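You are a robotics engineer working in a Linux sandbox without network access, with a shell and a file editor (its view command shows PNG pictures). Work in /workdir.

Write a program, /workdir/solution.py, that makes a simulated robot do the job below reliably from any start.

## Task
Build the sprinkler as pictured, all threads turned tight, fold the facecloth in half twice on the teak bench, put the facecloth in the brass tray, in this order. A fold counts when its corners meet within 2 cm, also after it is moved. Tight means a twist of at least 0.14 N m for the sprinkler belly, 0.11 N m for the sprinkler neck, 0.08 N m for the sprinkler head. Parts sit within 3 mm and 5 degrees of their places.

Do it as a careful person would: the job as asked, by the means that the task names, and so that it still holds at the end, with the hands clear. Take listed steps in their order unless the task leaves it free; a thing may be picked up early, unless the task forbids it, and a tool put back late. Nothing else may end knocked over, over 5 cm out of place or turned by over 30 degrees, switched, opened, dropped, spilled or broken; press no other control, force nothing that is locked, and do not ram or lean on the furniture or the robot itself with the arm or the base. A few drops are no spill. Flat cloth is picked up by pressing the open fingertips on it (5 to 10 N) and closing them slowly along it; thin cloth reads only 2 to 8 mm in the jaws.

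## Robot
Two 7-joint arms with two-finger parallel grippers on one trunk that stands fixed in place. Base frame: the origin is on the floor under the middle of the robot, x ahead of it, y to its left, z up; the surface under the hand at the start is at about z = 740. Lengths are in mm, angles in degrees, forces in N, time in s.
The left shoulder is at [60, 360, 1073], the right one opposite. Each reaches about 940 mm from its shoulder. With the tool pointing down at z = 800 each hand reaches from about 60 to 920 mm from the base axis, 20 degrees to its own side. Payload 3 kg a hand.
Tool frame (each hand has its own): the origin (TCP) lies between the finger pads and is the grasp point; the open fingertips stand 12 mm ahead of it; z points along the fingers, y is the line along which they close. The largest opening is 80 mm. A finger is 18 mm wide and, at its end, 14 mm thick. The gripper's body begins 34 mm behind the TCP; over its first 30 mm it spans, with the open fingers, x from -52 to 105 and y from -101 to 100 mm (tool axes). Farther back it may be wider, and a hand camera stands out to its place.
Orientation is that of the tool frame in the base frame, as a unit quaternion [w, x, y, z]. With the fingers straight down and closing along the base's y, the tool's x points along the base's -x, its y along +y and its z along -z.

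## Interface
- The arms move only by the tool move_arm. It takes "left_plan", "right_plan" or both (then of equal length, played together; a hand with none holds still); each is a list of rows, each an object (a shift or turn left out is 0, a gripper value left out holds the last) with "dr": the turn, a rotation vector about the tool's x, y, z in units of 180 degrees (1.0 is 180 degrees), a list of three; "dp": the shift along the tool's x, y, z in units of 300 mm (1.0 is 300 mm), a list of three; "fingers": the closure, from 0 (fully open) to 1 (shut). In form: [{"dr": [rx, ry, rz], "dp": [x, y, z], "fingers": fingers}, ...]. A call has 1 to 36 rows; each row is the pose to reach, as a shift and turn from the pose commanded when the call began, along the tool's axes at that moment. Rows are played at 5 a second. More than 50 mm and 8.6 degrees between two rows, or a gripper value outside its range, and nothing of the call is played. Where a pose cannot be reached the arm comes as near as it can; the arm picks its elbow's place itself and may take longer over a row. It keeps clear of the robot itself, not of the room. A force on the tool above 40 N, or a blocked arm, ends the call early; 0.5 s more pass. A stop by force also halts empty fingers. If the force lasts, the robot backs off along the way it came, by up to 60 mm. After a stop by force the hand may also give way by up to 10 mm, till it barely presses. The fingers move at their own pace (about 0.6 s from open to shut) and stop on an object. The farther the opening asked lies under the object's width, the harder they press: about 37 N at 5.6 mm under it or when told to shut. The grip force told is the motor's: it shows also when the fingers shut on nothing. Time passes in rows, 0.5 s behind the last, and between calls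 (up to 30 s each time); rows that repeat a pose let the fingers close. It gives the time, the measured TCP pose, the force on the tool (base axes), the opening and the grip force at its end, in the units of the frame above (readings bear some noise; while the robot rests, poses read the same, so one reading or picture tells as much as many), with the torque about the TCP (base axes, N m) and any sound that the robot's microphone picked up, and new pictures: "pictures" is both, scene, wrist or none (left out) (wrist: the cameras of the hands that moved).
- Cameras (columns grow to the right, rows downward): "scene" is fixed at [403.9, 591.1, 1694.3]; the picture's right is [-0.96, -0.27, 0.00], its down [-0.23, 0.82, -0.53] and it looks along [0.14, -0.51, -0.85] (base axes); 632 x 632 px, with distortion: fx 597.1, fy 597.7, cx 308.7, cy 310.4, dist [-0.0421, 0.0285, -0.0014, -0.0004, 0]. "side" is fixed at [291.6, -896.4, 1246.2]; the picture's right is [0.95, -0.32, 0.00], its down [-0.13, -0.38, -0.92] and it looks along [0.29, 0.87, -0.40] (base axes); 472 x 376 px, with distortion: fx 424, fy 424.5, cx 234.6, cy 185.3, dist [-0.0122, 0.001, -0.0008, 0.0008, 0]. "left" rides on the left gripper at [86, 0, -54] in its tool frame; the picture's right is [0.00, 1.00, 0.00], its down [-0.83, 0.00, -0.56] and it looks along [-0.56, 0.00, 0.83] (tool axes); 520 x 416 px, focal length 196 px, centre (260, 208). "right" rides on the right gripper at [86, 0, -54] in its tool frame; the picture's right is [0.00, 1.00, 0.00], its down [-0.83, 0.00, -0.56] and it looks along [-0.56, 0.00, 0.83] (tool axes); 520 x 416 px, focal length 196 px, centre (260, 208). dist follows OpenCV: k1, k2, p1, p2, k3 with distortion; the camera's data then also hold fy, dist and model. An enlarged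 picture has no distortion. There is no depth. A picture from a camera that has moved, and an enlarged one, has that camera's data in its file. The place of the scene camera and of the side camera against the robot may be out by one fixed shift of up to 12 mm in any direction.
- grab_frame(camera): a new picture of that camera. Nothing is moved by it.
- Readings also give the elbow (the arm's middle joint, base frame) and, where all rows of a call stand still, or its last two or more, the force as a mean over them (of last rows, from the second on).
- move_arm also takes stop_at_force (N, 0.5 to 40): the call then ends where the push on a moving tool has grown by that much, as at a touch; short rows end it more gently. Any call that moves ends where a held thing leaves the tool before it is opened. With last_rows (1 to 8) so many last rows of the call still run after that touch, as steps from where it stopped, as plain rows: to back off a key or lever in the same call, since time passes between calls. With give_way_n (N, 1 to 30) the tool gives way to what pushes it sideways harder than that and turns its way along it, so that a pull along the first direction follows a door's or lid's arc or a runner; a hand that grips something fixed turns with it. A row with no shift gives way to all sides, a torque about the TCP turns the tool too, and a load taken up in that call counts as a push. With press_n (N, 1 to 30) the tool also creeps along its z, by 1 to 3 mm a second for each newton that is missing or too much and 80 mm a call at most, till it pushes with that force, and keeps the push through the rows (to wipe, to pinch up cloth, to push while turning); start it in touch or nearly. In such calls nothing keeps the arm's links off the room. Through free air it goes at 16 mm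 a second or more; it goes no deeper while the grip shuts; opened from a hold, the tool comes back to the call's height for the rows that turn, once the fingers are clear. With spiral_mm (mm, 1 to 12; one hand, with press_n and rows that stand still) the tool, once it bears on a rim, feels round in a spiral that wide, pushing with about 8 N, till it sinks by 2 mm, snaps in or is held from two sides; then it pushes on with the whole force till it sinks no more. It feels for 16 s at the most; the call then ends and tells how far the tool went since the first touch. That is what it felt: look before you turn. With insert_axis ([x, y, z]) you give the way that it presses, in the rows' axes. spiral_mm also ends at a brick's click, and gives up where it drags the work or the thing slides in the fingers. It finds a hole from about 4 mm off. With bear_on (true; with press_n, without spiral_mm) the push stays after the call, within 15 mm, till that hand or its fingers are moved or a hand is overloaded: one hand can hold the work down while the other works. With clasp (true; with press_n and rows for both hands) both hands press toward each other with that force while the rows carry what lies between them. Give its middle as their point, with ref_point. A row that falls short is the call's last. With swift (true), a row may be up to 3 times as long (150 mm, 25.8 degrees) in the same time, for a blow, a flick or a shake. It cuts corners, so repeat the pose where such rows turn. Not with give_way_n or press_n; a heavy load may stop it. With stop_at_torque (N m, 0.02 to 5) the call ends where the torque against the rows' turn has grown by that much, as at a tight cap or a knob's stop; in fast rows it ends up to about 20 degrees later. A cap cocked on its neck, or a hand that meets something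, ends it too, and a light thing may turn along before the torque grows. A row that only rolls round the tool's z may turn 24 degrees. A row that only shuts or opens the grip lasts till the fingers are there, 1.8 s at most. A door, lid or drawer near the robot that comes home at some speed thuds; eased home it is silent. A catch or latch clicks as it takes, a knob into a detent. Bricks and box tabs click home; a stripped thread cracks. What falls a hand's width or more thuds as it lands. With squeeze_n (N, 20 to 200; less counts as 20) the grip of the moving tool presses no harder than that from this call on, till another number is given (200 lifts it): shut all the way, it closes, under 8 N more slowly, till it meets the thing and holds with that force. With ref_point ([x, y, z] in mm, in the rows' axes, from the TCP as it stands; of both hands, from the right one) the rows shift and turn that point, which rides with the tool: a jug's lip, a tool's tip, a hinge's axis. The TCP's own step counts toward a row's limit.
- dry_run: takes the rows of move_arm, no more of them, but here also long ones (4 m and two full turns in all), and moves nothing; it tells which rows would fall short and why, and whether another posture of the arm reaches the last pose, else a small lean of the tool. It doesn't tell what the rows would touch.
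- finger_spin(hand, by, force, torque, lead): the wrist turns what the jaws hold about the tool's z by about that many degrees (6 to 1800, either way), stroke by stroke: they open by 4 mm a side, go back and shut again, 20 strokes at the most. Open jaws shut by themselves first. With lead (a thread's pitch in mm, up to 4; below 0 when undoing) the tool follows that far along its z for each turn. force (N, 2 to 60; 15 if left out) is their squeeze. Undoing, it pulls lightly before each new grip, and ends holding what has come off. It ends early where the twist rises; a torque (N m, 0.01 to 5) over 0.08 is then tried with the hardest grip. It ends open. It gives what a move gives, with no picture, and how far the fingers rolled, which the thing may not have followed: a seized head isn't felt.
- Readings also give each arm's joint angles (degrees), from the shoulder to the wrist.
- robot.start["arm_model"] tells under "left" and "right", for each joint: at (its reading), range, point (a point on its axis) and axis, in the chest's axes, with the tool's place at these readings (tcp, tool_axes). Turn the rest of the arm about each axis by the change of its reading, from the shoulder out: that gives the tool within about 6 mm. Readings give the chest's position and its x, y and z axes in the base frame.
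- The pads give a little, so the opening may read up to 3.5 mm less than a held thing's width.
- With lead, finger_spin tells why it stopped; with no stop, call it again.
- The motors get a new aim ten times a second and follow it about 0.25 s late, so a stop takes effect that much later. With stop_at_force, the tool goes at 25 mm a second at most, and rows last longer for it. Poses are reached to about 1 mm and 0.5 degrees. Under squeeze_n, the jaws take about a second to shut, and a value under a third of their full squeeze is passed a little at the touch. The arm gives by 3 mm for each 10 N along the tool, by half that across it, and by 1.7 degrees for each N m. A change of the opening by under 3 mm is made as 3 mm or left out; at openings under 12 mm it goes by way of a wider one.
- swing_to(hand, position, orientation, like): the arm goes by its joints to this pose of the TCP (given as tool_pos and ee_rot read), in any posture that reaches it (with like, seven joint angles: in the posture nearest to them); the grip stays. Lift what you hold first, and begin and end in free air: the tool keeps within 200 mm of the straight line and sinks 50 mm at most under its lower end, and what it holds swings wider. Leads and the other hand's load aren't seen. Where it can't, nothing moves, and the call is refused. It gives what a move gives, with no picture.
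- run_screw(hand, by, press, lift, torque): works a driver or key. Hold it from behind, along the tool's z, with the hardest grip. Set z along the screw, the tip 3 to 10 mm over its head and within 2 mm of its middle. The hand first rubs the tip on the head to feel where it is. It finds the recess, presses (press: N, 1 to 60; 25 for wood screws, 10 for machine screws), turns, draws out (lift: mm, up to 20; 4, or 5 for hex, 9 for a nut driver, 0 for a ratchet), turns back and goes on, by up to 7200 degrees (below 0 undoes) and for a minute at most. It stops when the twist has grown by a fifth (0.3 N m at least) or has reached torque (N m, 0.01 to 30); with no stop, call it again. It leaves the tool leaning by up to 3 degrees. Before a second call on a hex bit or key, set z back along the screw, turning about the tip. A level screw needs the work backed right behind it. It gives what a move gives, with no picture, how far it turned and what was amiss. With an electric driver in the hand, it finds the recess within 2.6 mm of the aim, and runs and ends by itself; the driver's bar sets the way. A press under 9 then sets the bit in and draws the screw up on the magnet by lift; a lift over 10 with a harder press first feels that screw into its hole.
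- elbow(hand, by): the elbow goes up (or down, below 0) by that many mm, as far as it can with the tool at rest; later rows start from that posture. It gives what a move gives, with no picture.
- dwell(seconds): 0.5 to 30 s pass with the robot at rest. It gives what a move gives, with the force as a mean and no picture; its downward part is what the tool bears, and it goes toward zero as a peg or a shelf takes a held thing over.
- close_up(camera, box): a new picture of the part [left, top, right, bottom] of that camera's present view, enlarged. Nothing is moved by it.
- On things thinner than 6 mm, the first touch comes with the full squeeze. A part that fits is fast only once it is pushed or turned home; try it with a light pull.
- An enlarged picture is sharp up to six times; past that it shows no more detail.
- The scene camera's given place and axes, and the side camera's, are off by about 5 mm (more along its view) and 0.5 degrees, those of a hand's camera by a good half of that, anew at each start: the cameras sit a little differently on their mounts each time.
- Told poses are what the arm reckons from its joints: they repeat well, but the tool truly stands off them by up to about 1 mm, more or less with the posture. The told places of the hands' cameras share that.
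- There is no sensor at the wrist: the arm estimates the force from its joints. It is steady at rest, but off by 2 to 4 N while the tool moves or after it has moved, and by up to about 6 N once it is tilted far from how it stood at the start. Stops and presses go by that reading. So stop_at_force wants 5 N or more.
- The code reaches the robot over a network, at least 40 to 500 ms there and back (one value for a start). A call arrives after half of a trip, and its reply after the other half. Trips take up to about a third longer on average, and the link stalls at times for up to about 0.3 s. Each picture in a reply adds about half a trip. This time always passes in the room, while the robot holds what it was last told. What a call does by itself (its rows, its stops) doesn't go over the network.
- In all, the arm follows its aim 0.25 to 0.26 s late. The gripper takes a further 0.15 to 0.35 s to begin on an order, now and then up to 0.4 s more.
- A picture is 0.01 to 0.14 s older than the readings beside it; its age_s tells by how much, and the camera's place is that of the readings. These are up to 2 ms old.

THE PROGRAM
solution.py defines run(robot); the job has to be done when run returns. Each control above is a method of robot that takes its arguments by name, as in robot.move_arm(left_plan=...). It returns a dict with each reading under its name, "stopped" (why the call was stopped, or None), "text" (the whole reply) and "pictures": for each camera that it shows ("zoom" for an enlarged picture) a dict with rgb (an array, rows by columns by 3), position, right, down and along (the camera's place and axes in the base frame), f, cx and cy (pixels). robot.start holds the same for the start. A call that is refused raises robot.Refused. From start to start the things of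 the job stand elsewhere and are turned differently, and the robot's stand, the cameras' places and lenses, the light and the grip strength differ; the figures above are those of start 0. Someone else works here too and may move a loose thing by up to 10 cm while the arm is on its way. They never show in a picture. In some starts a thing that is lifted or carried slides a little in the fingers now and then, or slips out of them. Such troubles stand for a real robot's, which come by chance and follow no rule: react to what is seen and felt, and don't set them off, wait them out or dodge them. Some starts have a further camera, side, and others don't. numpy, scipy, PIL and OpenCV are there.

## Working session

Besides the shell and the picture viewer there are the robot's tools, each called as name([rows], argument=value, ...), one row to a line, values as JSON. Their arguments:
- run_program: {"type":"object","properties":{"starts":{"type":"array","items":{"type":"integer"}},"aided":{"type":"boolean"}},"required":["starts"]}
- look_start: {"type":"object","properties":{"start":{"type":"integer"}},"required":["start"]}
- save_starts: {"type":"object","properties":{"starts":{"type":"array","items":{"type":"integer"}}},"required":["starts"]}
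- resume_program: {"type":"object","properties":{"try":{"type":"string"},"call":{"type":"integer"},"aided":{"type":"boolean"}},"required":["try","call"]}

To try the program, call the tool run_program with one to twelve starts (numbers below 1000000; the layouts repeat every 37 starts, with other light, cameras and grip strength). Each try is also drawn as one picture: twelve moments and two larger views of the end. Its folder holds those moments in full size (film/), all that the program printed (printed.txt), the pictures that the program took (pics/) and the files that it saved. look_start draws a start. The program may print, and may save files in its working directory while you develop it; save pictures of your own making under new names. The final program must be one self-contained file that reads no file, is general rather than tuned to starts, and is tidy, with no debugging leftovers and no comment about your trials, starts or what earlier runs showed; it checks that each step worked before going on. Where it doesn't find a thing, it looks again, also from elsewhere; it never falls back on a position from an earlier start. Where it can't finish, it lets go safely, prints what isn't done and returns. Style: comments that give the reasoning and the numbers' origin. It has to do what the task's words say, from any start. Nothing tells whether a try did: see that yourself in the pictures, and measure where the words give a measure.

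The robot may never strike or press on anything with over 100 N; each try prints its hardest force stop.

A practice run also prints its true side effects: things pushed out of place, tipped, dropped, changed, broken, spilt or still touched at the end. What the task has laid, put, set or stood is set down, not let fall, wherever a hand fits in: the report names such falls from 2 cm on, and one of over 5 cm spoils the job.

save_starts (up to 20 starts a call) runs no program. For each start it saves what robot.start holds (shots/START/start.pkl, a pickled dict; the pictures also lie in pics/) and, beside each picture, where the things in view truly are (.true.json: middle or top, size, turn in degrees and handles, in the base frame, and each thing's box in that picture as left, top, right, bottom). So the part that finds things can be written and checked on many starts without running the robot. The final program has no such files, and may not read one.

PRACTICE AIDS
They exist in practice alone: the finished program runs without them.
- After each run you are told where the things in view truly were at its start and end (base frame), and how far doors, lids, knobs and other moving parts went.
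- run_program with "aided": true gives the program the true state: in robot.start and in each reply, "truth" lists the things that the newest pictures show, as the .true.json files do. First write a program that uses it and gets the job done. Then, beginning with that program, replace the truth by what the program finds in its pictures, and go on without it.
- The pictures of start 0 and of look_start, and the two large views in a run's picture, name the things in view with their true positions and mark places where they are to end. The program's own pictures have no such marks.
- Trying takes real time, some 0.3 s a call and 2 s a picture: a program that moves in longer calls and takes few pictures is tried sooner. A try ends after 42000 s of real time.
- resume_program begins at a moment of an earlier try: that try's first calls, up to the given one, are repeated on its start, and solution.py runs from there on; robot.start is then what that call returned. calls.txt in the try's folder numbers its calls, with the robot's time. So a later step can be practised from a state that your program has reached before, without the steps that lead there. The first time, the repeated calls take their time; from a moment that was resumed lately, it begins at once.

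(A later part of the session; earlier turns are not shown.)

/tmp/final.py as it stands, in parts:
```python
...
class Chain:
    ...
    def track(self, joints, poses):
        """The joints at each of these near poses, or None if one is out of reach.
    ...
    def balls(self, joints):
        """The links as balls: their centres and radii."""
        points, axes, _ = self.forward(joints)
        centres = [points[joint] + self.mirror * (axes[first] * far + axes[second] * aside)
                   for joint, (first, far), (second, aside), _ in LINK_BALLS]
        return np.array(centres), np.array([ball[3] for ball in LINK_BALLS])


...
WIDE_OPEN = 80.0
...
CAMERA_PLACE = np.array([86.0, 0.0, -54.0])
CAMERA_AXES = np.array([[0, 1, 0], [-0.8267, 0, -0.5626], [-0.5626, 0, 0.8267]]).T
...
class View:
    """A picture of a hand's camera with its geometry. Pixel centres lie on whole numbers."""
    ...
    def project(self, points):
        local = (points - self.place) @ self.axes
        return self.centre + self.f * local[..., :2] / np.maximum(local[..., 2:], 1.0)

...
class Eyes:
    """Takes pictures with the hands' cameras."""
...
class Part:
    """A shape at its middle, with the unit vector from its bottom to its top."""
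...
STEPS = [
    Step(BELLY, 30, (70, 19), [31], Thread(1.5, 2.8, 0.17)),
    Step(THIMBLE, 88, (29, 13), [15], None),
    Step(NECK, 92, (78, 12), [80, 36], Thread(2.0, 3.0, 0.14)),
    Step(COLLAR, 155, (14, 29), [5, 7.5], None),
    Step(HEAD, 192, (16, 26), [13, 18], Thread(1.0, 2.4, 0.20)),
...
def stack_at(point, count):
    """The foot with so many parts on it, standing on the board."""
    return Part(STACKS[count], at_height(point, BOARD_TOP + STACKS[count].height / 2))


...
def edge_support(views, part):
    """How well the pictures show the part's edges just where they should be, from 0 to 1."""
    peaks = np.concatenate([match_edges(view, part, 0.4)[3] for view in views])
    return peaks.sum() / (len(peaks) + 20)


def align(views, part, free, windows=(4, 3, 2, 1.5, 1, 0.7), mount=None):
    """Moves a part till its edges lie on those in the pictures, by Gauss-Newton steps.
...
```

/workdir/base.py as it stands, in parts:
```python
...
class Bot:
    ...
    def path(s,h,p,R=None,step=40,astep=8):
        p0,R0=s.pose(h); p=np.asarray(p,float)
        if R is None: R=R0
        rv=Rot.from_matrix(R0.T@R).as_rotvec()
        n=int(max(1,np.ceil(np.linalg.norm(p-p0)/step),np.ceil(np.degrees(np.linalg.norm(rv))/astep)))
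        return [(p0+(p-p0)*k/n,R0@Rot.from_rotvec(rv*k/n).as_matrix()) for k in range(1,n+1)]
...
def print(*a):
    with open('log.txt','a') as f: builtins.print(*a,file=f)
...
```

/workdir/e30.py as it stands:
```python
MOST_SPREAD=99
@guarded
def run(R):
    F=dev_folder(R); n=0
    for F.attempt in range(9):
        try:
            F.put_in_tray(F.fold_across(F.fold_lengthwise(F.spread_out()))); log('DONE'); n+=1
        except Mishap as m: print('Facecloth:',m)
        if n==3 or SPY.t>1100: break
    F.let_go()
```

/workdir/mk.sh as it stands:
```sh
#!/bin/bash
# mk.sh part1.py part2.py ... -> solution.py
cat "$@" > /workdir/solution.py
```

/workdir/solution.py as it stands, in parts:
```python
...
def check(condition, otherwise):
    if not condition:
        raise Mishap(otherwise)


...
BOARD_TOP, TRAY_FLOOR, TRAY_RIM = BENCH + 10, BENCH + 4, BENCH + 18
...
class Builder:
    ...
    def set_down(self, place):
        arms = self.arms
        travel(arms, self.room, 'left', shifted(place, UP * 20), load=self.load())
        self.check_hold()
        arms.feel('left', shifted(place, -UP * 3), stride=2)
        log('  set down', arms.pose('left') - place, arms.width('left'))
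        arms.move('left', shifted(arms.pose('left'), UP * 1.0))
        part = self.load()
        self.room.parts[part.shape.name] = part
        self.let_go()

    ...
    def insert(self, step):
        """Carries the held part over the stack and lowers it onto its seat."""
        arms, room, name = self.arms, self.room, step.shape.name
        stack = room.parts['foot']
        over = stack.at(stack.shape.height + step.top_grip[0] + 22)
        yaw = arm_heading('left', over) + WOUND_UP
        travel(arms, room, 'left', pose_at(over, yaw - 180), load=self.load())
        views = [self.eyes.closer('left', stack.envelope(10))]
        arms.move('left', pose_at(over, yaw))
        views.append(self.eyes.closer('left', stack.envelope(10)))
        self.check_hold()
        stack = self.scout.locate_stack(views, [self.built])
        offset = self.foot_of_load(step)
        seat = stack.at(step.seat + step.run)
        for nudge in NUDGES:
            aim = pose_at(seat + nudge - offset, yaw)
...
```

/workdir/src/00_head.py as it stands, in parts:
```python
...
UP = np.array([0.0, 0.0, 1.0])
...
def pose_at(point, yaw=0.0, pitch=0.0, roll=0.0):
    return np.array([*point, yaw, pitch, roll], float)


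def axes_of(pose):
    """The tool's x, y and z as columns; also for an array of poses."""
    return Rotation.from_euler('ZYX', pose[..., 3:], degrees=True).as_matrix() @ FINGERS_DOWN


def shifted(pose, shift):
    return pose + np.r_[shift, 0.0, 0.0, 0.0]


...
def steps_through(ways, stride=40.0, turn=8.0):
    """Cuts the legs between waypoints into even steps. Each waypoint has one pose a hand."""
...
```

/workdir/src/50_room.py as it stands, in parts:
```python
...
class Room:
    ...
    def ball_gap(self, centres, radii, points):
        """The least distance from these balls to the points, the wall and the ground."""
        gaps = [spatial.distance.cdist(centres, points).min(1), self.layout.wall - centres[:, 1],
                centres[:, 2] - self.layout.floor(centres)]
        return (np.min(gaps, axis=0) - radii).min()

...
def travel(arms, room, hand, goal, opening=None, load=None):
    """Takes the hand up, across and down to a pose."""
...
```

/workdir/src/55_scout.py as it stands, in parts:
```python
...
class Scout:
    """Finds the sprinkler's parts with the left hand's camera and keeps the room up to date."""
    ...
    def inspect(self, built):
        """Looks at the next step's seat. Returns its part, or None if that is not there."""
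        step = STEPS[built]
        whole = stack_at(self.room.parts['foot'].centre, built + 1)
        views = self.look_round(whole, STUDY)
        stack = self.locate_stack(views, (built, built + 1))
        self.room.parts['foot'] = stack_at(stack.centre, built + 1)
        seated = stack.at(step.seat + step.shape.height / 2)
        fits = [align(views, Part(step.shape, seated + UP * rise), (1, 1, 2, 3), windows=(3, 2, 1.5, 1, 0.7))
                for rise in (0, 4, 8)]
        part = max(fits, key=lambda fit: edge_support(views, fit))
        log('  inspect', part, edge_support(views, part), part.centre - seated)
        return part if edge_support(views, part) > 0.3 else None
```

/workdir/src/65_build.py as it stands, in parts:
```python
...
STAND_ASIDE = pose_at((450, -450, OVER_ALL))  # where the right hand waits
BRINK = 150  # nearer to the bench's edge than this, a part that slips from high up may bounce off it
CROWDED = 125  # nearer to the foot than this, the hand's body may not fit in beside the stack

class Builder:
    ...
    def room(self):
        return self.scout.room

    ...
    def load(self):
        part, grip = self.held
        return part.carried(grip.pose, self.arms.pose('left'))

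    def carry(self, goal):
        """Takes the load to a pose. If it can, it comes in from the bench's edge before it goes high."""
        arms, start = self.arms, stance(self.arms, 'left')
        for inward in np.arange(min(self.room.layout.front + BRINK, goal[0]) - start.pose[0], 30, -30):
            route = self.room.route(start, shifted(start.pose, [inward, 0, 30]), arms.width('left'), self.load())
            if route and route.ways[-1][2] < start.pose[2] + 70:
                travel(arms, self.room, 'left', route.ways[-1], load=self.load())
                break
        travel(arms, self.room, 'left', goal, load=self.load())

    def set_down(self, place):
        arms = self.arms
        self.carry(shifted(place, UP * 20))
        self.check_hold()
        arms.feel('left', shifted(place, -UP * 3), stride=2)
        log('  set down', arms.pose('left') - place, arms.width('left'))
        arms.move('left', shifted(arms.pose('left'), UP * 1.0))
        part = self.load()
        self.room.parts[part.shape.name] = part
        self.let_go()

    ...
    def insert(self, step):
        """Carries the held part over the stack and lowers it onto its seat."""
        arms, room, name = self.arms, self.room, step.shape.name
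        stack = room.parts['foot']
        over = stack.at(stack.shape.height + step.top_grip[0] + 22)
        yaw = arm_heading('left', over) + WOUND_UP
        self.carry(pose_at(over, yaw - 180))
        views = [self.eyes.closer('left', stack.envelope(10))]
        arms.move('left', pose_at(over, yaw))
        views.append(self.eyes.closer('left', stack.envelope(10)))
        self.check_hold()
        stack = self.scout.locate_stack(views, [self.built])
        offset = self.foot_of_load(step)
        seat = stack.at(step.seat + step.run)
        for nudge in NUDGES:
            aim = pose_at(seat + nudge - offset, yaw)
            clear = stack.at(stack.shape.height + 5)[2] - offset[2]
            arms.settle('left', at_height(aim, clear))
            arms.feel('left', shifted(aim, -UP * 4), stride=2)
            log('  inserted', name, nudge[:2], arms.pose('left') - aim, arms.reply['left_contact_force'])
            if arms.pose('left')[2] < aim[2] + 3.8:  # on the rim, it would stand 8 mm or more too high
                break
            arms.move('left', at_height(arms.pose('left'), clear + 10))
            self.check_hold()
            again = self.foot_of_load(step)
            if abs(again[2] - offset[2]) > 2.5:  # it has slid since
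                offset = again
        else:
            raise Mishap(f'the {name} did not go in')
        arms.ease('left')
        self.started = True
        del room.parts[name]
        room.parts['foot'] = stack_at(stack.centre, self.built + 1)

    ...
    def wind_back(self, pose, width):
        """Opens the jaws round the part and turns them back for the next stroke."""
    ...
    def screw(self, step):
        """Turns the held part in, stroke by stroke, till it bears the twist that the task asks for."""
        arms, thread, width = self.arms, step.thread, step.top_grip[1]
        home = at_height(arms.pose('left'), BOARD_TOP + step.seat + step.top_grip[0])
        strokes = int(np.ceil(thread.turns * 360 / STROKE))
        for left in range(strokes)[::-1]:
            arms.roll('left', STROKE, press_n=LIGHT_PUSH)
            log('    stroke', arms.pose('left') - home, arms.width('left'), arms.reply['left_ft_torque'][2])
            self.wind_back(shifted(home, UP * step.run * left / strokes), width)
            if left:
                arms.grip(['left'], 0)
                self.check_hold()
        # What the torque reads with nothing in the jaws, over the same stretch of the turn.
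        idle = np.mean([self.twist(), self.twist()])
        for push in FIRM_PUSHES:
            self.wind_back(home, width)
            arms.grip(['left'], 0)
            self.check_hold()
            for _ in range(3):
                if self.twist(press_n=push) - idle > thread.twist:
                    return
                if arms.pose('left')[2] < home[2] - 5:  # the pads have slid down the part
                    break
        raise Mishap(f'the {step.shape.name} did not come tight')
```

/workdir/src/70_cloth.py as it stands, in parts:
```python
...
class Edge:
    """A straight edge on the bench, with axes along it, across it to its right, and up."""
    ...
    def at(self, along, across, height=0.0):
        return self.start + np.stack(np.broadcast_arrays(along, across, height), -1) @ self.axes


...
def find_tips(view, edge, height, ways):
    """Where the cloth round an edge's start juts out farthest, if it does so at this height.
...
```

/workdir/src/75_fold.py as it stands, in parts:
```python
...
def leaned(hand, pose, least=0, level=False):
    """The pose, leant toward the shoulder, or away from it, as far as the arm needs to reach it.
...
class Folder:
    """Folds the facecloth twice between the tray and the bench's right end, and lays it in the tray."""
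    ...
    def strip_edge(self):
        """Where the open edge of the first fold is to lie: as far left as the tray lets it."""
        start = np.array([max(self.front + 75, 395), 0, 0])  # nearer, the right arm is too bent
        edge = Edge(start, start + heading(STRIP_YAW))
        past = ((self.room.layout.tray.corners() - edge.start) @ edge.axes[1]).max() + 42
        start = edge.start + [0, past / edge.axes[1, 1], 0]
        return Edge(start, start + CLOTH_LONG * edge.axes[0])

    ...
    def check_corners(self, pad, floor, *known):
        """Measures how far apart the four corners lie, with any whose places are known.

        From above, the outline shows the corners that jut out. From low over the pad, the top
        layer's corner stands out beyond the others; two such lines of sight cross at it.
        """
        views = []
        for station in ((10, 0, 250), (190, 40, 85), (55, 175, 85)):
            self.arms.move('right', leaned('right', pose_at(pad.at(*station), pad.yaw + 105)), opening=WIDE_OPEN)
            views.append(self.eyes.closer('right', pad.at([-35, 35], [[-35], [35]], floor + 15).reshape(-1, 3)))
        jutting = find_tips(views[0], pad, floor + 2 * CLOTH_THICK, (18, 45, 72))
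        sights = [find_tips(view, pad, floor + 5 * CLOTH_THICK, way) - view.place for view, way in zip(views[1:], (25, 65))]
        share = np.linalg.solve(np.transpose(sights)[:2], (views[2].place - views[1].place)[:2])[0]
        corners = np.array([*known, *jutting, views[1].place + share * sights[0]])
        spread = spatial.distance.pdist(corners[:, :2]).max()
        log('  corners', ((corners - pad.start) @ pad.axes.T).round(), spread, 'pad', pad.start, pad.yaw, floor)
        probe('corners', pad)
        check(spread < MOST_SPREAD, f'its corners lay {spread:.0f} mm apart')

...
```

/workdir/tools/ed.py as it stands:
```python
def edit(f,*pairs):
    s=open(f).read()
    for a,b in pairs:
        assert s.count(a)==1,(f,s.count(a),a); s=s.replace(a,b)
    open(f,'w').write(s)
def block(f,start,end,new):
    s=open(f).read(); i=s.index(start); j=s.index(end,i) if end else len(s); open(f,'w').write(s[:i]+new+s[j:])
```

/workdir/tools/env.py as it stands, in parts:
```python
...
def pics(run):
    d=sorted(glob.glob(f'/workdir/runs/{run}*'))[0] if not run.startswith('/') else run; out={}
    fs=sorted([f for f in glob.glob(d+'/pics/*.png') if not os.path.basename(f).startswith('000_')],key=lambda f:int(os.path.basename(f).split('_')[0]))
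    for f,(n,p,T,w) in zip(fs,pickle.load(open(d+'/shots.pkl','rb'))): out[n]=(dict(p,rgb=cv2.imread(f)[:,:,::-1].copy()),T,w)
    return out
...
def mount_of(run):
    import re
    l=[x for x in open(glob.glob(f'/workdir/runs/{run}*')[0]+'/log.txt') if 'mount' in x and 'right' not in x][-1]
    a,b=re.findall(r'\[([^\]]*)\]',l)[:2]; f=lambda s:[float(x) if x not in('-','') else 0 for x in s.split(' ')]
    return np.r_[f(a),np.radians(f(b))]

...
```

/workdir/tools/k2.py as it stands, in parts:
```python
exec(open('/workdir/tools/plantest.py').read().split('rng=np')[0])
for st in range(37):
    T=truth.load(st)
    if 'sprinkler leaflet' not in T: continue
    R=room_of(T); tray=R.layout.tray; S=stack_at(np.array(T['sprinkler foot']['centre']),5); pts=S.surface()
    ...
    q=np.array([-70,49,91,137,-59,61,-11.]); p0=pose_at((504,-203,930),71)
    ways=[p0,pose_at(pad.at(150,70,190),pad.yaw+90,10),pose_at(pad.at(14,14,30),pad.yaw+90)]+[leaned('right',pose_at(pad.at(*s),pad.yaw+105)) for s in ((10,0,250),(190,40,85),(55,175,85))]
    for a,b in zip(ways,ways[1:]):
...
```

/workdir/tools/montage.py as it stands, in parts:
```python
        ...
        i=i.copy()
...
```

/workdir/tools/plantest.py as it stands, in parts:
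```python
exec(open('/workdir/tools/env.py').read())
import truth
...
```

```bash
cd /workdir && python3 - <<'E'
import sys; sys.path.insert(0,'tools')
from ed import edit,block
block('src/65_build.py','    def carry(self, goal):','    def set_down(self','')
edit('src/65_build.py',("        self.carry(shifted(place, UP * 20))\n","        travel(arms, self.room, 'left', shifted(place, UP * 20), load=self.load())\n"),
("        self.carry(pose_at(over, yaw - 180))\n","        travel(arms, room, 'left', pose_at(over, yaw - 180), load=self.load())\n"),
("BRINK = 150  # nearer to the bench's edge than this, a part that slips from high up may bounce off it\n",""))
E
cat > tools/k4.py <<'E'
# absent-part test of Scout.inspect on the pictures of the step before
exec(open('/workdir/tools/env.py').read())
import re
def log(*a): pass
for s in (1,6,8,13,14,15,16,21):
    run=f'/workdir/runs/064_start{s}'; P=pics(run); N=list(P); out=[]
    l=[x for x in open(run+'/log.txt') if 'mount' in x and 'right' not in x][-1]
    a,b=re.findall(r'\[([^\]]*)\]',l)[:2]; f=lambda s:[float(x) if x not in('-','') else 0 for x in s.split(' ')]; m=np.r_[f(a),np.radians(f(b))]
    for l in open(run+'/log.txt'):
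        g=re.match(r'\s*\d+ #(\d+)\s+inspect (\w+)',l)
        if not g or g[2]=='head': continue
        k=[x.shape.name for x in STEPS].index(g[2])+1; i=N.index(int(g[1])); views=[View(P[n][0],m,80) for n in N[i-2:i+1]]
        step=STEPS[k]; seated=stack_at(np.array(P[N[i]][1]['foot']['centre']),k).at(step.seat+step.shape.height/2)
        fits=[align(views,Part(step.shape,seated+UP*r),(1,1,2,3),windows=(3,2,1.5,1,0.7)) for r in (0,4,8)]
        out.append('%s %.2f'%(step.shape.name,max(edge_support(views,x) for x in fits)))
    print(s,*out)
E
python3 tools/k4.py; grep -h "  inspect " runs/064*/log.txt runs/060*/log.txt | sed -E 's/.*inspect ([a-z]+).*\/[0-9]+ ([0-9.]+) .*/\1 \2/' | sort | awk '{a[$1]=a[$1]" "$2} END{for(k in a)print k,a[k]}'
```

```text
1 thimble 0.33 neck 0.13 collar 0.12 head 0.12
6 thimble 0.37 neck 0.10 collar 0.13 head 0.11
8 thimble 0.31 neck 0.09 collar 0.11 head 0.12
13 thimble 0.31 neck 0.09 collar 0.12 head 0.13
14 thimble 0.31 neck 0.10 collar 0.11 head 0.17
15 thimble 0.35 neck 0.10 collar 0.14 head 0.17
16 thimble 0.34 neck 0.11 collar 0.13 head 0.14
21 thimble 0.35 neck 0.11 collar 0.13 head 0.11
thimble  0.48 0.49 0.5 0.5 0.51 0.51 0.52 0.52 0.53 0.53 0.53 0.54 0.54 0.54 0.54 0.54 0.55 0.55 0.55 0.55 0.55 0.55 0.56 0.57
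belly  0.52 0.55 0.56 0.56 0.57 0.57 0.57 0.57 0.57 0.58 0.58 0.58 0.59 0.59 0.59 0.59 0.59 0.59 0.6 0.6 0.6 0.61 0.61 0.64
neck  0.52 0.53 0.54 0.54 0.54 0.54 0.55 0.55 0.55 0.56 0.56 0.56 0.56 0.57 0.57 0.58 0.58 0.59 0.59 0.59 0.6 0.6 0.6 0.6
head  0.13 0.5 0.5 0.52 0.52 0.52 0.52 0.52 0.53 0.53 0.53 0.54 0.54 0.55 0.56 0.57 0.57 0.57 0.58 0.58 0.58 0.59 0.6
collar  0.47 0.49 0.49 0.49 0.49 0.5 0.5 0.51 0.51 0.51 0.52 0.52 0.53 0.53 0.53 0.54 0.54 0.54 0.54 0.54 0.55 0.55
```

```bash
cd /workdir && grep -h "  inspect " runs/05[046]*/log.txt | sed -E 's/.*inspect ([a-z]+).*\/[0-9]+ ([0-9.]+) .*/\2 \1/' | sort | head -8 | tr '\n' ';'; echo; f=$(grep -l "inspect head.* 0.13 " runs/06*/log.txt); echo $f; grep -v "out of reach, appr" $f | grep -B14 -A12 "inspect head.* 0.13 " | cut -c1-170
```

```text
0.47 collar;0.47 collar;0.47 collar;0.47 head;0.47 thimble;0.47 thimble;0.48 collar;0.48 collar;
runs/060_start34/log.txt runs/064_start32/log.txt
runs/060_start34/log.txt: 723 #404   study head[514 386 753] t0 az159 err[0.26 1.3 0.5]/0 0.56
runs/060_start34/log.txt: 729 #408   check head [-0.22 0.21 -0.07] 0.55
runs/060_start34/log.txt: 736 #411   took head 24.6 26 [0.35 -0.41 -0.2 -0.18 0 0]
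runs/060_start34/log.txt: 745 #416   stack foot[470 167 850] t0 az-77 err[0.55 0.88 0.14]/0 200 [0.56 0.51]
runs/060_start34/log.txt: 745 #417   in hand [0.28 0.1 0.11] 0.29 0.42
runs/060_start34/log.txt: 749 #420   inserted head [0 0] [0.41 -0.32 1.2 0.33 -0.48 0.08] [-0.3 1.1 1.9]
runs/060_start34/log.txt: 753 #422     stroke [0.5 0.3 2.7 -240.4 0.48 -0.08] 24.6 -0.25
runs/060_start34/log.txt: 765 #429     stroke [0 0.2 1.8 -240.3 0.73 -0.29] 24.9 -0.08
runs/060_start34/log.txt: 778 #436     stroke [1.9 -0.5 0.3 -240.6 0.68 0.28] 24.6 0.09
runs/060_start34/log.txt: 789 #443     stroke [0.8 -0.7 0.2 -240.2 0.93 0.07] 24.6 0.07
runs/060_start34/log.txt: 801 #454     twist {} -0.14 [-0.05 -0.1 -0.16 -0.21 -0.2 -0.13] 958.7 41.7
runs/060_start34/log.txt: 806 #460     twist {} -0.09 [-0.13 -0.03 -0.09 -0.09 -0.1 -0.09] 959 41.7
runs/060_start34/log.txt: 817 #472     twist {'press_n': 15} 0.25 [0.28 0.16 0.22 0.28 0.23 0.3] 956.8 24.9
runs/060_start34/log.txt: 833 #481   stack foot[471 166 859] t0 az52 err[0.26 1.2 0.46]/0 218 [0.54 0.59 0.57]
runs/060_start34/log.txt: 833 #481   inspect head[471 166 956] t1 az115 err[0.21 1.3 0.66]/0 0.53 [-0.05 0.13 0.2]
runs/060_start34/log.txt: 846 #489   mount right [2.9 -2.7 -5] [-0.2 0.14 -0.11] 0.6
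runs/060_start34/log.txt: 848 #491    tray err [0 1.5] -0.25
runs/060_start34/log.txt: 850 #493   heap 11126 [737.5 -324.5 740] 42 0.98 reach inf
runs/060_start34/log.txt: 859 #496    corner [736 -326] 39 0.99 T 1 [-1 0 3]
runs/060_start34/log.txt: 868 #500    ! [stopped in row 7 (right hand): the held thing left the tool; the commanded pose is now the measured one]
runs/060_start34/log.txt: 871 #501   pinched right 50 z 15.3 16 w 4.2 lean 0
runs/060_start34/log.txt: 894 #507   trailing [11.9 54.2 0] -10 0.98 yaw 19.6
runs/060_start34/log.txt: 894 #507    T trail [[359 13 4] [413 -1 179] [205 2 3] [12 55 3]] max 406 open 0.49 top 196
runs/060_start34/log.txt: 897 #509    corner [347.7 -311.2] 138 0.98 T 3 [2 1 3]
runs/060_start34/log.txt: 912 #513   pinched left 50 z 15 15.9 w 6.9 lean 0
runs/060_start34/log.txt: 931 #521   third [280.3 -34 0] 0 0.99 stripe 0.14
runs/060_start34/log.txt: 931 #521    T third [[278 -33 3] [418 191 3] [154 28 3] [-12 114 42]] max 437 open 0.48 top 63
--
runs/064_start32/log.txt: 630 #355   took head 24.3 26.6 [-0.02 0.92 0.29 0.14 -0 0.03]
runs/064_start32/log.txt: 638 #359   set down [0.38 -0.03 0.6 0.26 0.18 0.12] 24.3
runs/064_start32/log.txt: 655 #369   study head[500 473 753] t0 az-34 err[-0.47 0.43 0.1]/0 0.57
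runs/064_start32/log.txt: 662 #373   check head [-0.2 -0.26 -0.07] 0.52
runs/064_start32/log.txt: 669 #376   took head 24.3 26 [-0.54 0.68 0.4 0.12 -0.07 -0.09]
runs/064_start32/log.txt: 683 #381   stack foot[495 189 850] t0 az-47 err[-0.03 -0.04 -0.05]/0 200 [0.58 0.55]
runs/064_start32/log.txt: 683 #382   in hand [0.21 -0.88 -4.4] 1.4 0.39
runs/064_start32/log.txt: 687 #385   inserted head [0 0] [-0.2 0.37 3.7 -0.37 0.05 0.32] [-0.1 0.5 0.1]
runs/064_start32/log.txt: 692 #387     stroke [1.3 -1.1 12.1 -239.8 0.28 -0.17] 24.3 0.07
runs/064_start32/log.txt: 694 #389    ! [heard: thud, thud]
runs/064_start32/log.txt: 701 #393 PRINT Sprinkler: the head is not properly in the hand.
runs/064_start32/log.txt: 722 #421   layout 234 779
runs/064_start32/log.txt: 722 #421   found foot[494 189 860] t0 az151 err[-0.81 -0.65 0.79]/0 0.52
runs/064_start32/log.txt: 741 #427   stack foot[495 189 850] t0 az-115 err[-0.32 0.06 -0.03]/0 200 [0.59 0.62 0.61]
runs/064_start32/log.txt: 741 #427   inspect head[494 189 965] t0 az103 err[-169.7 -74 212.6]/75 0.13 [-0.4 -0.03 9.6]
runs/064_start32/log.txt: 741 #427 PRINT Sprinkler: the head is not on its seat.
runs/064_start32/log.txt: 762 #454   layout 234 777
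runs/064_start32/log.txt: 762 #454   found foot[494 188 850] t0 az131 err[-0.44 -0.95 0.29]/0 0.61
runs/064_start32/log.txt: 762 #454   found head[664 262 752] t73 az-35 err[0.22 -0.58 -0.43]/75 0.41
runs/064_start32/log.txt: 805 #462   study head[664 264 752] t75 az-32 err[-0.08 0.7 0.21]/75 0.51
runs/064_start32/log.txt: 805 #463   move [[[655.3 261.7 758.5 -167.1 21 0] 31.6 45.6] [505.2 467.7 759.1 -45.4 21 0]]
runs/064_start32/log.txt: 817 #466   check head [0.37 -0.18 0.09] 0.53
runs/064_start32/log.txt: 825 #469   took head 28.9 31.6 [-0.51 0.88 -0.17 -0.03 0.25 -0.27]
runs/064_start32/log.txt: 836 #473   set down [0.71 -0.01 -0.92 -0.15 0.07 0.15] 28.9
runs/064_start32/log.txt: 854 #483   study head[499 475 752] t75 az89 err[-0.64 -0 0.28]/75 0.54
runs/064_start32/log.txt: 854 #484   move [[[499.4 483.5 759.5 -90.5 -32 0] 26.6 40.6] [500.2 469.4 763.1 -75.4 43.1 0]]
runs/064_start32/log.txt: 869 #487   check head [0.31 -0.2 0.11] 0.53
```

```bash
cd /workdir && sed -n 163,172p src/30_shapes.py; python3 - <<'E'
import glob,re,collections
D=collections.defaultdict(list); f=lambda s:[float(x) if x not in('-','') else 0 for x in s.split(' ')]
for d in sorted(glob.glob('/workdir/runs/0[56]*/log.txt')):
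    L=open(d).read().split('\n'); cur=None
    for l in L:
        if '  in hand' in l: sl=f(re.search(r'\[([^\]]*)\]',l)[1])[2]
        m=re.search(r'inserted (\w+) \[([^\]]*)\] \[([^\]]*)\] \[([^\]]*)\]',l)
        if m: cur=[f(m[3])[2],f(m[4])[2],sl,None,d[14:-8]]; D[m[1]].append(cur)
        m=re.search(r'stroke \[([^\]]*)\]',l)
        if m and cur: cur[3]=round(f(m[1])[2]+sl,1); cur=None
for k,v in D.items():
    v.sort(key=lambda c:c[0]); print(k,len(v),'median',v[len(v)//2][0],'top',[c[:4] for c in v[-9:]]); print('   stroke',sorted(c[3] for c in v if c[3] is not None)[::-1][:12],'slides',sorted(c[2] for c in v)[:5])
E
```

```text
STEPS = [
    Step(BELLY, 30, (70, 19), [31], Thread(1.5, 2.8, 0.17)),
    Step(THIMBLE, 88, (29, 13), [15], None),
    Step(NECK, 92, (78, 12), [80, 36], Thread(2.0, 3.0, 0.14)),
    Step(COLLAR, 155, (14, 29), [5, 7.5], None),
    Step(HEAD, 192, (16, 26), [13, 18], Thread(1.0, 2.4, 0.20)),
]


def stacked(steps):
belly 48 median -0.73 top [[-0.26, 2.2, 0.98, 3.7], [-0.24, 0.7, 0.15, 3.0], [-0.23, 1.4, -0.9, 2.9], [-0.22, 2.0, -6.0, 3.3], [0.03, 1.3, 0.43, 2.3], [0.13, 2.7, 0.22, 3.1], [0.3, 0.5, -4.9, 3.4], [3.8, -0.3, -3.9, 3.1], [4.0, 0.4, 0.19, None]]
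   stroke [3.7, 3.4, 3.4, 3.3, 3.1, 3.1, 3.0, 3.0, 3.0, 2.9, 2.9, 2.9] slides [-6.5, -6.0, -5.5, -4.9, -3.9]
thimble 57 median 0.14 top [[12.4, 2.3, -0.67, None], [12.9, 1.8, 0.24, None], [13.1, 1.0, -0.23, None], [13.3, 1.4, 0.95, None], [13.7, 2.4, 0.05, None], [14.0, 1.8, 0.52, None], [14.3, 1.7, 0.64, None], [14.6, 0.4, -0.08, None], [14.8, 1.1, 1.2, None]]
   stroke [] slides [-2.7, -2.3, -2.3, -2.3, -2.0]
neck 45 median 0.4 top [[0.88, 0.7, 0.34, 5.3], [0.91, -0.8, 0.47, 5.6], [1.1, 1.5, 1.0, 5.9], [1.1, -0.9, -0.01, 5.7], [1.1, -0.3, 1.2, 5.8], [1.2, 0.5, 0.14, 5.6], [1.3, 3.0, 1.7, 6.1], [1.5, 0.8, 0.25, 6.3], [3.0, -0.4, -2.0, None]]
   stroke [6.3, 6.1, 5.9, 5.8, 5.8, 5.7, 5.7, 5.6, 5.6, 5.6, 5.5, 5.5] slides [-2.8, -2.3, -2.0, -1.3, -1.2]
collar 40 median 0.03 top [[0.32, 0.2, -2.0, None], [0.44, -0.2, 0.67, None], [0.48, 1.7, 0.01, None], [0.66, 2.5, -2.5, None], [0.72, 0.8, -4.1, None], [0.78, 0.8, 0.31, None], [0.82, 0.3, 0.58, None], [1.1, 0.7, 0.64, None], [1.5, 3.8, 1.8, None]]
   stroke [] slides [-4.1, -2.5, -2.3, -2.0, -1.9]
head 68 median 1.6 top [[8.0, 1.6, 1.2, None], [8.0, 1.5, 0.77, None], [8.1, 1.8, 1.1, None], [8.1, 1.7, 1.3, None], [8.1, 1.4, 0.79, None], [8.1, 1.6, 1.3, None], [8.2, 1.1, 1.3, None], [8.3, 0.6, 1.1, None], [8.3, 1.2, 1.2, None]]
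   stroke [7.7, 4.1, 3.7, 3.4, 3.2, 3.1, 3.1, 3.1, 3.1, 2.9, 2.8, 2.8] slides [-4.4, -2.5, -2.4, -2.2, -2.0]
```

```bash
cd /workdir && python3 - <<'E'
import glob,re,collections
f=lambda s:[float(x) if x not in('-','') else 0 for x in s.split(' ')]
for name in ('head','thimble'):
  out=[]
  for d in sorted(glob.glob('/workdir/runs/0[56]*/log.txt')):
    s=[]
    for l in open(d):
        if '  in hand' in l: sl=f(re.search(r'\[([^\]]*)\]',l)[1])[2]
        m=re.search(r'inserted '+name+r' \[([^\]]*)\] \[([^\]]*)\] \[([^\]]*)\]',l)
        if m: s.append('%.1f/%.1f'%(f(m[2])[2],sl))
    if s and (name=='head' or len(s)>1): out.append((d[14:-8].replace('start','')+':' if len(s)>1 else '')+','.join(s))
  print(name,' | '.join(out))
E
```

```text
head 1.2/-2.2 | 1.1/-2.5 | 1.3/0.2 | 0.4/-0.5 | 1.8/-1.2 | 1.0/0.0 | 0.9/0.2 | 1.1/0.3 | 0.3/-0.3 | 0.6/-0.7 | 0.7/-2.0 | 0.6/-0.4 | 1.2/0.3 | 1.1/0.3 | 1.1/-0.6 | 1.8/0.6 | 056_3:3.3/-1.1,5.0/-0.6,3.4/-0.6,4.9/-0.6,0.0/-0.9 | 0.6/-0.5 | 1.5/-2.4 | 0.8/0.2 | 1.5/0.3 | 060_25:7.9/1.1,7.9/1.5,8.0/1.1,7.9/0.9,6.5/1.4,3.3/1.3,3.5/1.1,8.0/1.1,8.3/1.1,8.0/1.2,8.1/1.1,7.9/1.1,7.9/0.8,8.1/1.3,8.1/0.8,8.2/1.3,8.3/1.2,8.0/0.8,8.1/1.3,1.6/0.4 | 060_31:4.4/-0.5,6.5/-0.5,6.5/0.2,6.4/-0.2,1.5/0.0 | 1.2/0.1 | 1.6/-0.4 | 1.4/0.5 | 1.2/0.3 | 1.4/-0.4 | 1.7/0.9 | 1.4/0.5 | 0.6/-0.2 | 0.7/-0.3 | 0.8/-0.1 | 1.1/0.6 | 1.5/0.4 | 0.3/-0.5 | 064_32:3.7/-4.4,0.3/-0.5 | 2.7/1.3 | 1.3/0.2 | 0.8/-0.7
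thimble 050_19:13.7/0.1,14.6/-0.1,13.1/-0.2,0.5/-0.2 | 056_3:10.6/-0.7,12.4/-0.7,11.2/-0.3,-1.5/-0.2 | 060_48:12.2/0.4,12.9/0.2,12.1/0.3,-0.5/0.6 | 064_1:13.3/0.9,14.0/0.5,14.8/1.2,14.3/0.6,0.8/0.5
```

```bash
cd /workdir && grep -n -A8 "^class Part" src/30_shapes.py; python3 - <<'E'
import sys; sys.path.insert(0,'tools')
from ed import edit,block
edit('src/65_build.py',("aim[2] + 3.8:  # on the rim, it would stand 8 mm or more too high","aim[2] + 3.8:  # on the rim, it would stand 5.5 mm or more too high"),
("""        self.started = True
        del room.parts[name]
""","""        self.held = (Part(step.shape, seat + nudge + UP * step.shape.height / 2), self.held[1]._replace(pose=aim))
        self.started = True
        del room.parts[name]
"""),
("""            self.wind_back(shifted(home, UP * step.run * left / strokes), width)
""","""            if left == strokes - 1:  # if it has ridden up on the rim, it would fall when let go
                self.started = self.load().at(0)[2] < BOARD_TOP + step.seat + step.run + 3.3
                log('    rides', self.load().at(0)[2] - BOARD_TOP - step.seat - step.run)
                check(self.started, f'the {step.shape.name} did not catch its thread')
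            self.wind_back(shifted(home, UP * step.run * left / strokes), width)
"""))
edit('src/55_scout.py',("""        return part if edge_support(views, part) > 0.3 else None""","""        # A part on its seat scores over 0.46; the belly's empty mouth, as the thimble, up to 0.37.
        return part if edge_support(views, part) > 0.41 else None"""))
E
grep -n "def at(" -A3 src/30_shapes.py
./mk.sh src/*.py dev.py ef.py e30.py; python3 -c "import ast;ast.parse(open('/workdir/solution.py').read())"
```

```text
69:class Part:
70-    """A shape at its middle, with the unit vector from its bottom to its top."""
71-
72-    def __init__(self, shape, centre, axis=UP):
73-        self.shape, self.centre, self.axis = shape, np.array(centre, float), unit(np.array(axis))
74-
75-    @property
76-    def tilt(self):
77-        return np.degrees(np.arccos(np.clip(self.axis[2], -1, 1)))
79:    def at(self, height):
80-        """The point on the axis at this height over the part's own bottom."""
81-        return self.centre + self.axis * (height - self.shape.height / 2)
82-
```

```bash
cd /workdir && cat > tools/k5.py <<'E'
exec(open('/workdir/tools/env.py').read())
def probe(*a): pass
pad=Edge(np.array([400,70,740.]),np.array([598,60,740.]))
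Q=np.array([[0,0,7],[-9,15,11],[-4,10,20],[13,-2,26.]])+[9,2,0]
class A:
    def move(s,h,p,**k): s.p=p
    def pose(s,h): return s.p
    def width(s,h): return 80
    def close_up(s,camera,box):
        k=520/(box[2]-box[0]); ax=axes_of(s.p)@CAMERA_AXES
        p=dict(rgb=np.zeros((416,520,3),np.uint8)+np.uint8([140,110,30]),position=s.p[:3]+axes_of(s.p)@CAMERA_PLACE,right=ax[:,0],down=ax[:,1],along=ax[:,2],f=196*k,cx=(260-box[0])*k,cy=(208-box[1])*k)
        v=View(p,np.zeros(6),80)
        for q in Q: cv2.fillPoly(p['rgb'],[v.project(pad.at(q[0]+np.array([0,150,150,0]),q[1]+np.array([0,0,120,120]),q[2])).round().astype(np.int32)],(200,100,140))
        im=p['rgb'].copy(); im[v.free==0]//=2; ims.append(im[:,:,::-1]); print(box)
        return dict(pictures=dict(zoom=p))
ims=[]; a=A(); a.robot=a; F=Folder.__new__(Folder); F.arms=a; F.eyes=Eyes(a)
try: F.check_corners(pad,4)
except Mishap as m: print(m,Q)
cv2.imwrite('v/a.png',np.hstack(ims))
E
python3 tools/k5.py
```

```text
[223.0, 110.0, 313.0, 182.0]
[376.0, 233.0, 496.0, 329.0]
[223.0, 292.0, 313.0, 364.0]
  corners [[0 19 14] [10 5 14] [22 -4 14] [22 1 26]] 31.5 pad [400 70 740] -2.9 4
its corners lay 31 mm apart [[ 9.  2.  7.]
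 [ 0. 17. 11.]
 [ 5. 12. 20.]
 [22.  0. 26.]]
```

View /workdir/v/a.png

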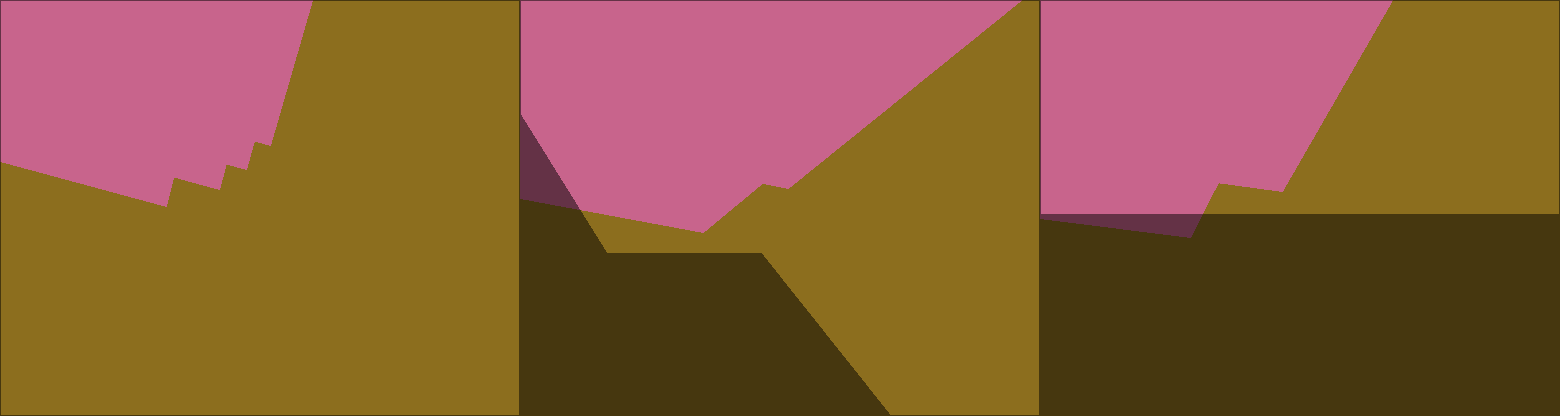

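```bash
cd /workdir && python3 - <<'E'
import sys; sys.path.insert(0,'tools')
from ed import edit,block
edit('src/75_fold.py',("""        for station in ((10, 0, 250), (190, 40, 85), (55, 175, 85)):
            self.arms.move('right', leaned('right', pose_at(pad.at(*station), pad.yaw + 105)), opening=WIDE_OPEN)
""","""        for *station, pitch in ((0, 0, 250, 10), (195, 25, 110, -20), (60, 145, 110, -20)):
            pose = pose_at(pad.at(*station), pad.yaw + 110, pitch)
            self.arms.move('right', leaned('right', pose), opening=WIDE_OPEN)
"""))
edit('tools/k2.py',("pose_at(pad.at(*s),pad.yaw+105)) for s in ((10,0,250),(190,40,85),(55,175,85))]","pose_at(pad.at(*s),pad.yaw+110,pt)) for *s,pt in ((0,0,250,10),(195,25,110,-20),(60,145,110,-20))]"))
E
cat >> tools/k2.py <<'E'
    F=Folder(None,None,R); pad=F.strip_edge(); q=np.array([-70,49,91,137,-59,61,-11.]); out=[]
    ways=[p0,pose_at(pad.at(150,70,190),pad.yaw+90,10)]+[leaned('right',pose_at(pad.at(*s),pad.yaw+110,pt)) for *s,pt in ((0,0,250,10),(195,25,110,-20),(60,145,110,-20))]
    for a,b in zip(ways,ways[1:]):
        Q=CH['right'].track(q,steps_through([a,b],15))
        if not Q: print(st,'bench X',b); break
        q=Q[-1]; out.append(min(R.ball_gap(*CH['right'].balls(x),np.vstack([pts,R.solids])) for x in Q))
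    if min(out)<30 or st%9==0: print(st,'bench',np.round(out),q.round(),np.array(ways)[2:,4:].ravel())
E
python3 tools/k2.py; python3 tools/k5.py
```

```text
0 bench [269. 276. 184. 185.] [-105.   64.   81.  157.  -70.   48.  -50.] [ 10.   0. -20.   0. -20.   0.]
9 bench [264. 276. 184. 185.] [-96.  65.  79. 149. -68.  49. -51.] [ 10.   0. -20.   0. -20.   0.]
18 bench [270. 276. 184. 185.] [-109.   64.   82.  158.  -68.   51.  -54.] [ 10.    0.  -20.    0.  -19.9   2. ]
19 40/113 40/ 79 40/103 32/ 89 40/120 [-46.  70.  75. 125. -66.  51. -42.]
27 bench [272. 276. 184. 185.] [-98.  62.  81. 159. -71.  46. -43.] [ 10.    0.  -20.    0.  -19.6   2. ]
36 bench [271. 276. 184. 185.] [-101.   63.   80.  158.  -71.   46.  -46.] [ 10.   0. -20.   0. -20.   0.]
[216.0, 135.0, 306.0, 207.0]
[365.0, 178.0, 475.0, 266.0]
[222.0, 212.0, 312.0, 284.0]
  corners [[1 18 14] [10 5 14] [23 -3 14] [24 2 27]] 31.1 pad [400 70 740] -2.9 4
its corners lay 31 mm apart [[ 9.  2.  7.]
 [ 0. 17. 11.]
 [ 5. 12. 20.]
 [22.  0. 26.]]
```

```bash
cd /workdir && python3 - <<'E'
import sys; sys.path.insert(0,'tools')
from ed import edit,block
edit('src/75_fold.py',("((0, 0, 250, 10), (195, 25, 110, -20), (60, 145, 110, -20))","((200, 25, 110, -20), (70, 140, 110, -20), (0, 0, 250, 10))"),
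("find_tips(views[0], pad","find_tips(views[2], pad"),("zip(views[1:], (25, 65))","zip(views, (25, 65))"),("(views[2].place - views[1].place)","(views[1].place - views[0].place)"),("views[1].place + share","views[0].place + share"))
s=open('tools/k2.py').read().replace("((0,0,250,10),(195,25,110,-20),(60,145,110,-20))","((200,25,110,-20),(70,140,110,-20),(0,0,250,10))"); open('tools/k2.py','w').write(s)
E
python3 tools/k2.py; python3 tools/k5.py | head -4; ./mk.sh src/*.py dev.py ef.py e30.py
```

```text
0 bench [269. 184. 185. 196.] [-78.  44. 113. 145. -49.  73. -22.] [-20.   0. -20.   0.  10.   0.]
9 bench [264. 184. 185. 196.] [-71.  43. 105. 138. -51.  74. -25.] [-20.   0. -20.   0.  10.   0.]
18 bench [270. 184. 185. 196.] [-83.  45. 117. 149. -49.  74. -22.] [-20.   0. -20.   0.  10.   0.]
27 bench [272. 184. 185. 196.] [-69.  42. 111. 143. -48.  73. -17.] [-20.   0. -20.   0.  10.   0.]
36 bench [271. 184. 185. 196.] [-73.  43. 111. 143. -49.  73. -20.] [-20.   0. -20.   0.  10.   0.]
[368.0, 179.0, 478.0, 267.0]
[230.0, 212.0, 320.0, 284.0]
[216.0, 135.0, 306.0, 207.0]
  corners [[1 18 14] [10 5 14] [23 -3 14] [24 2 27]] 31.1 pad [400 70 740] -2.9 4
```

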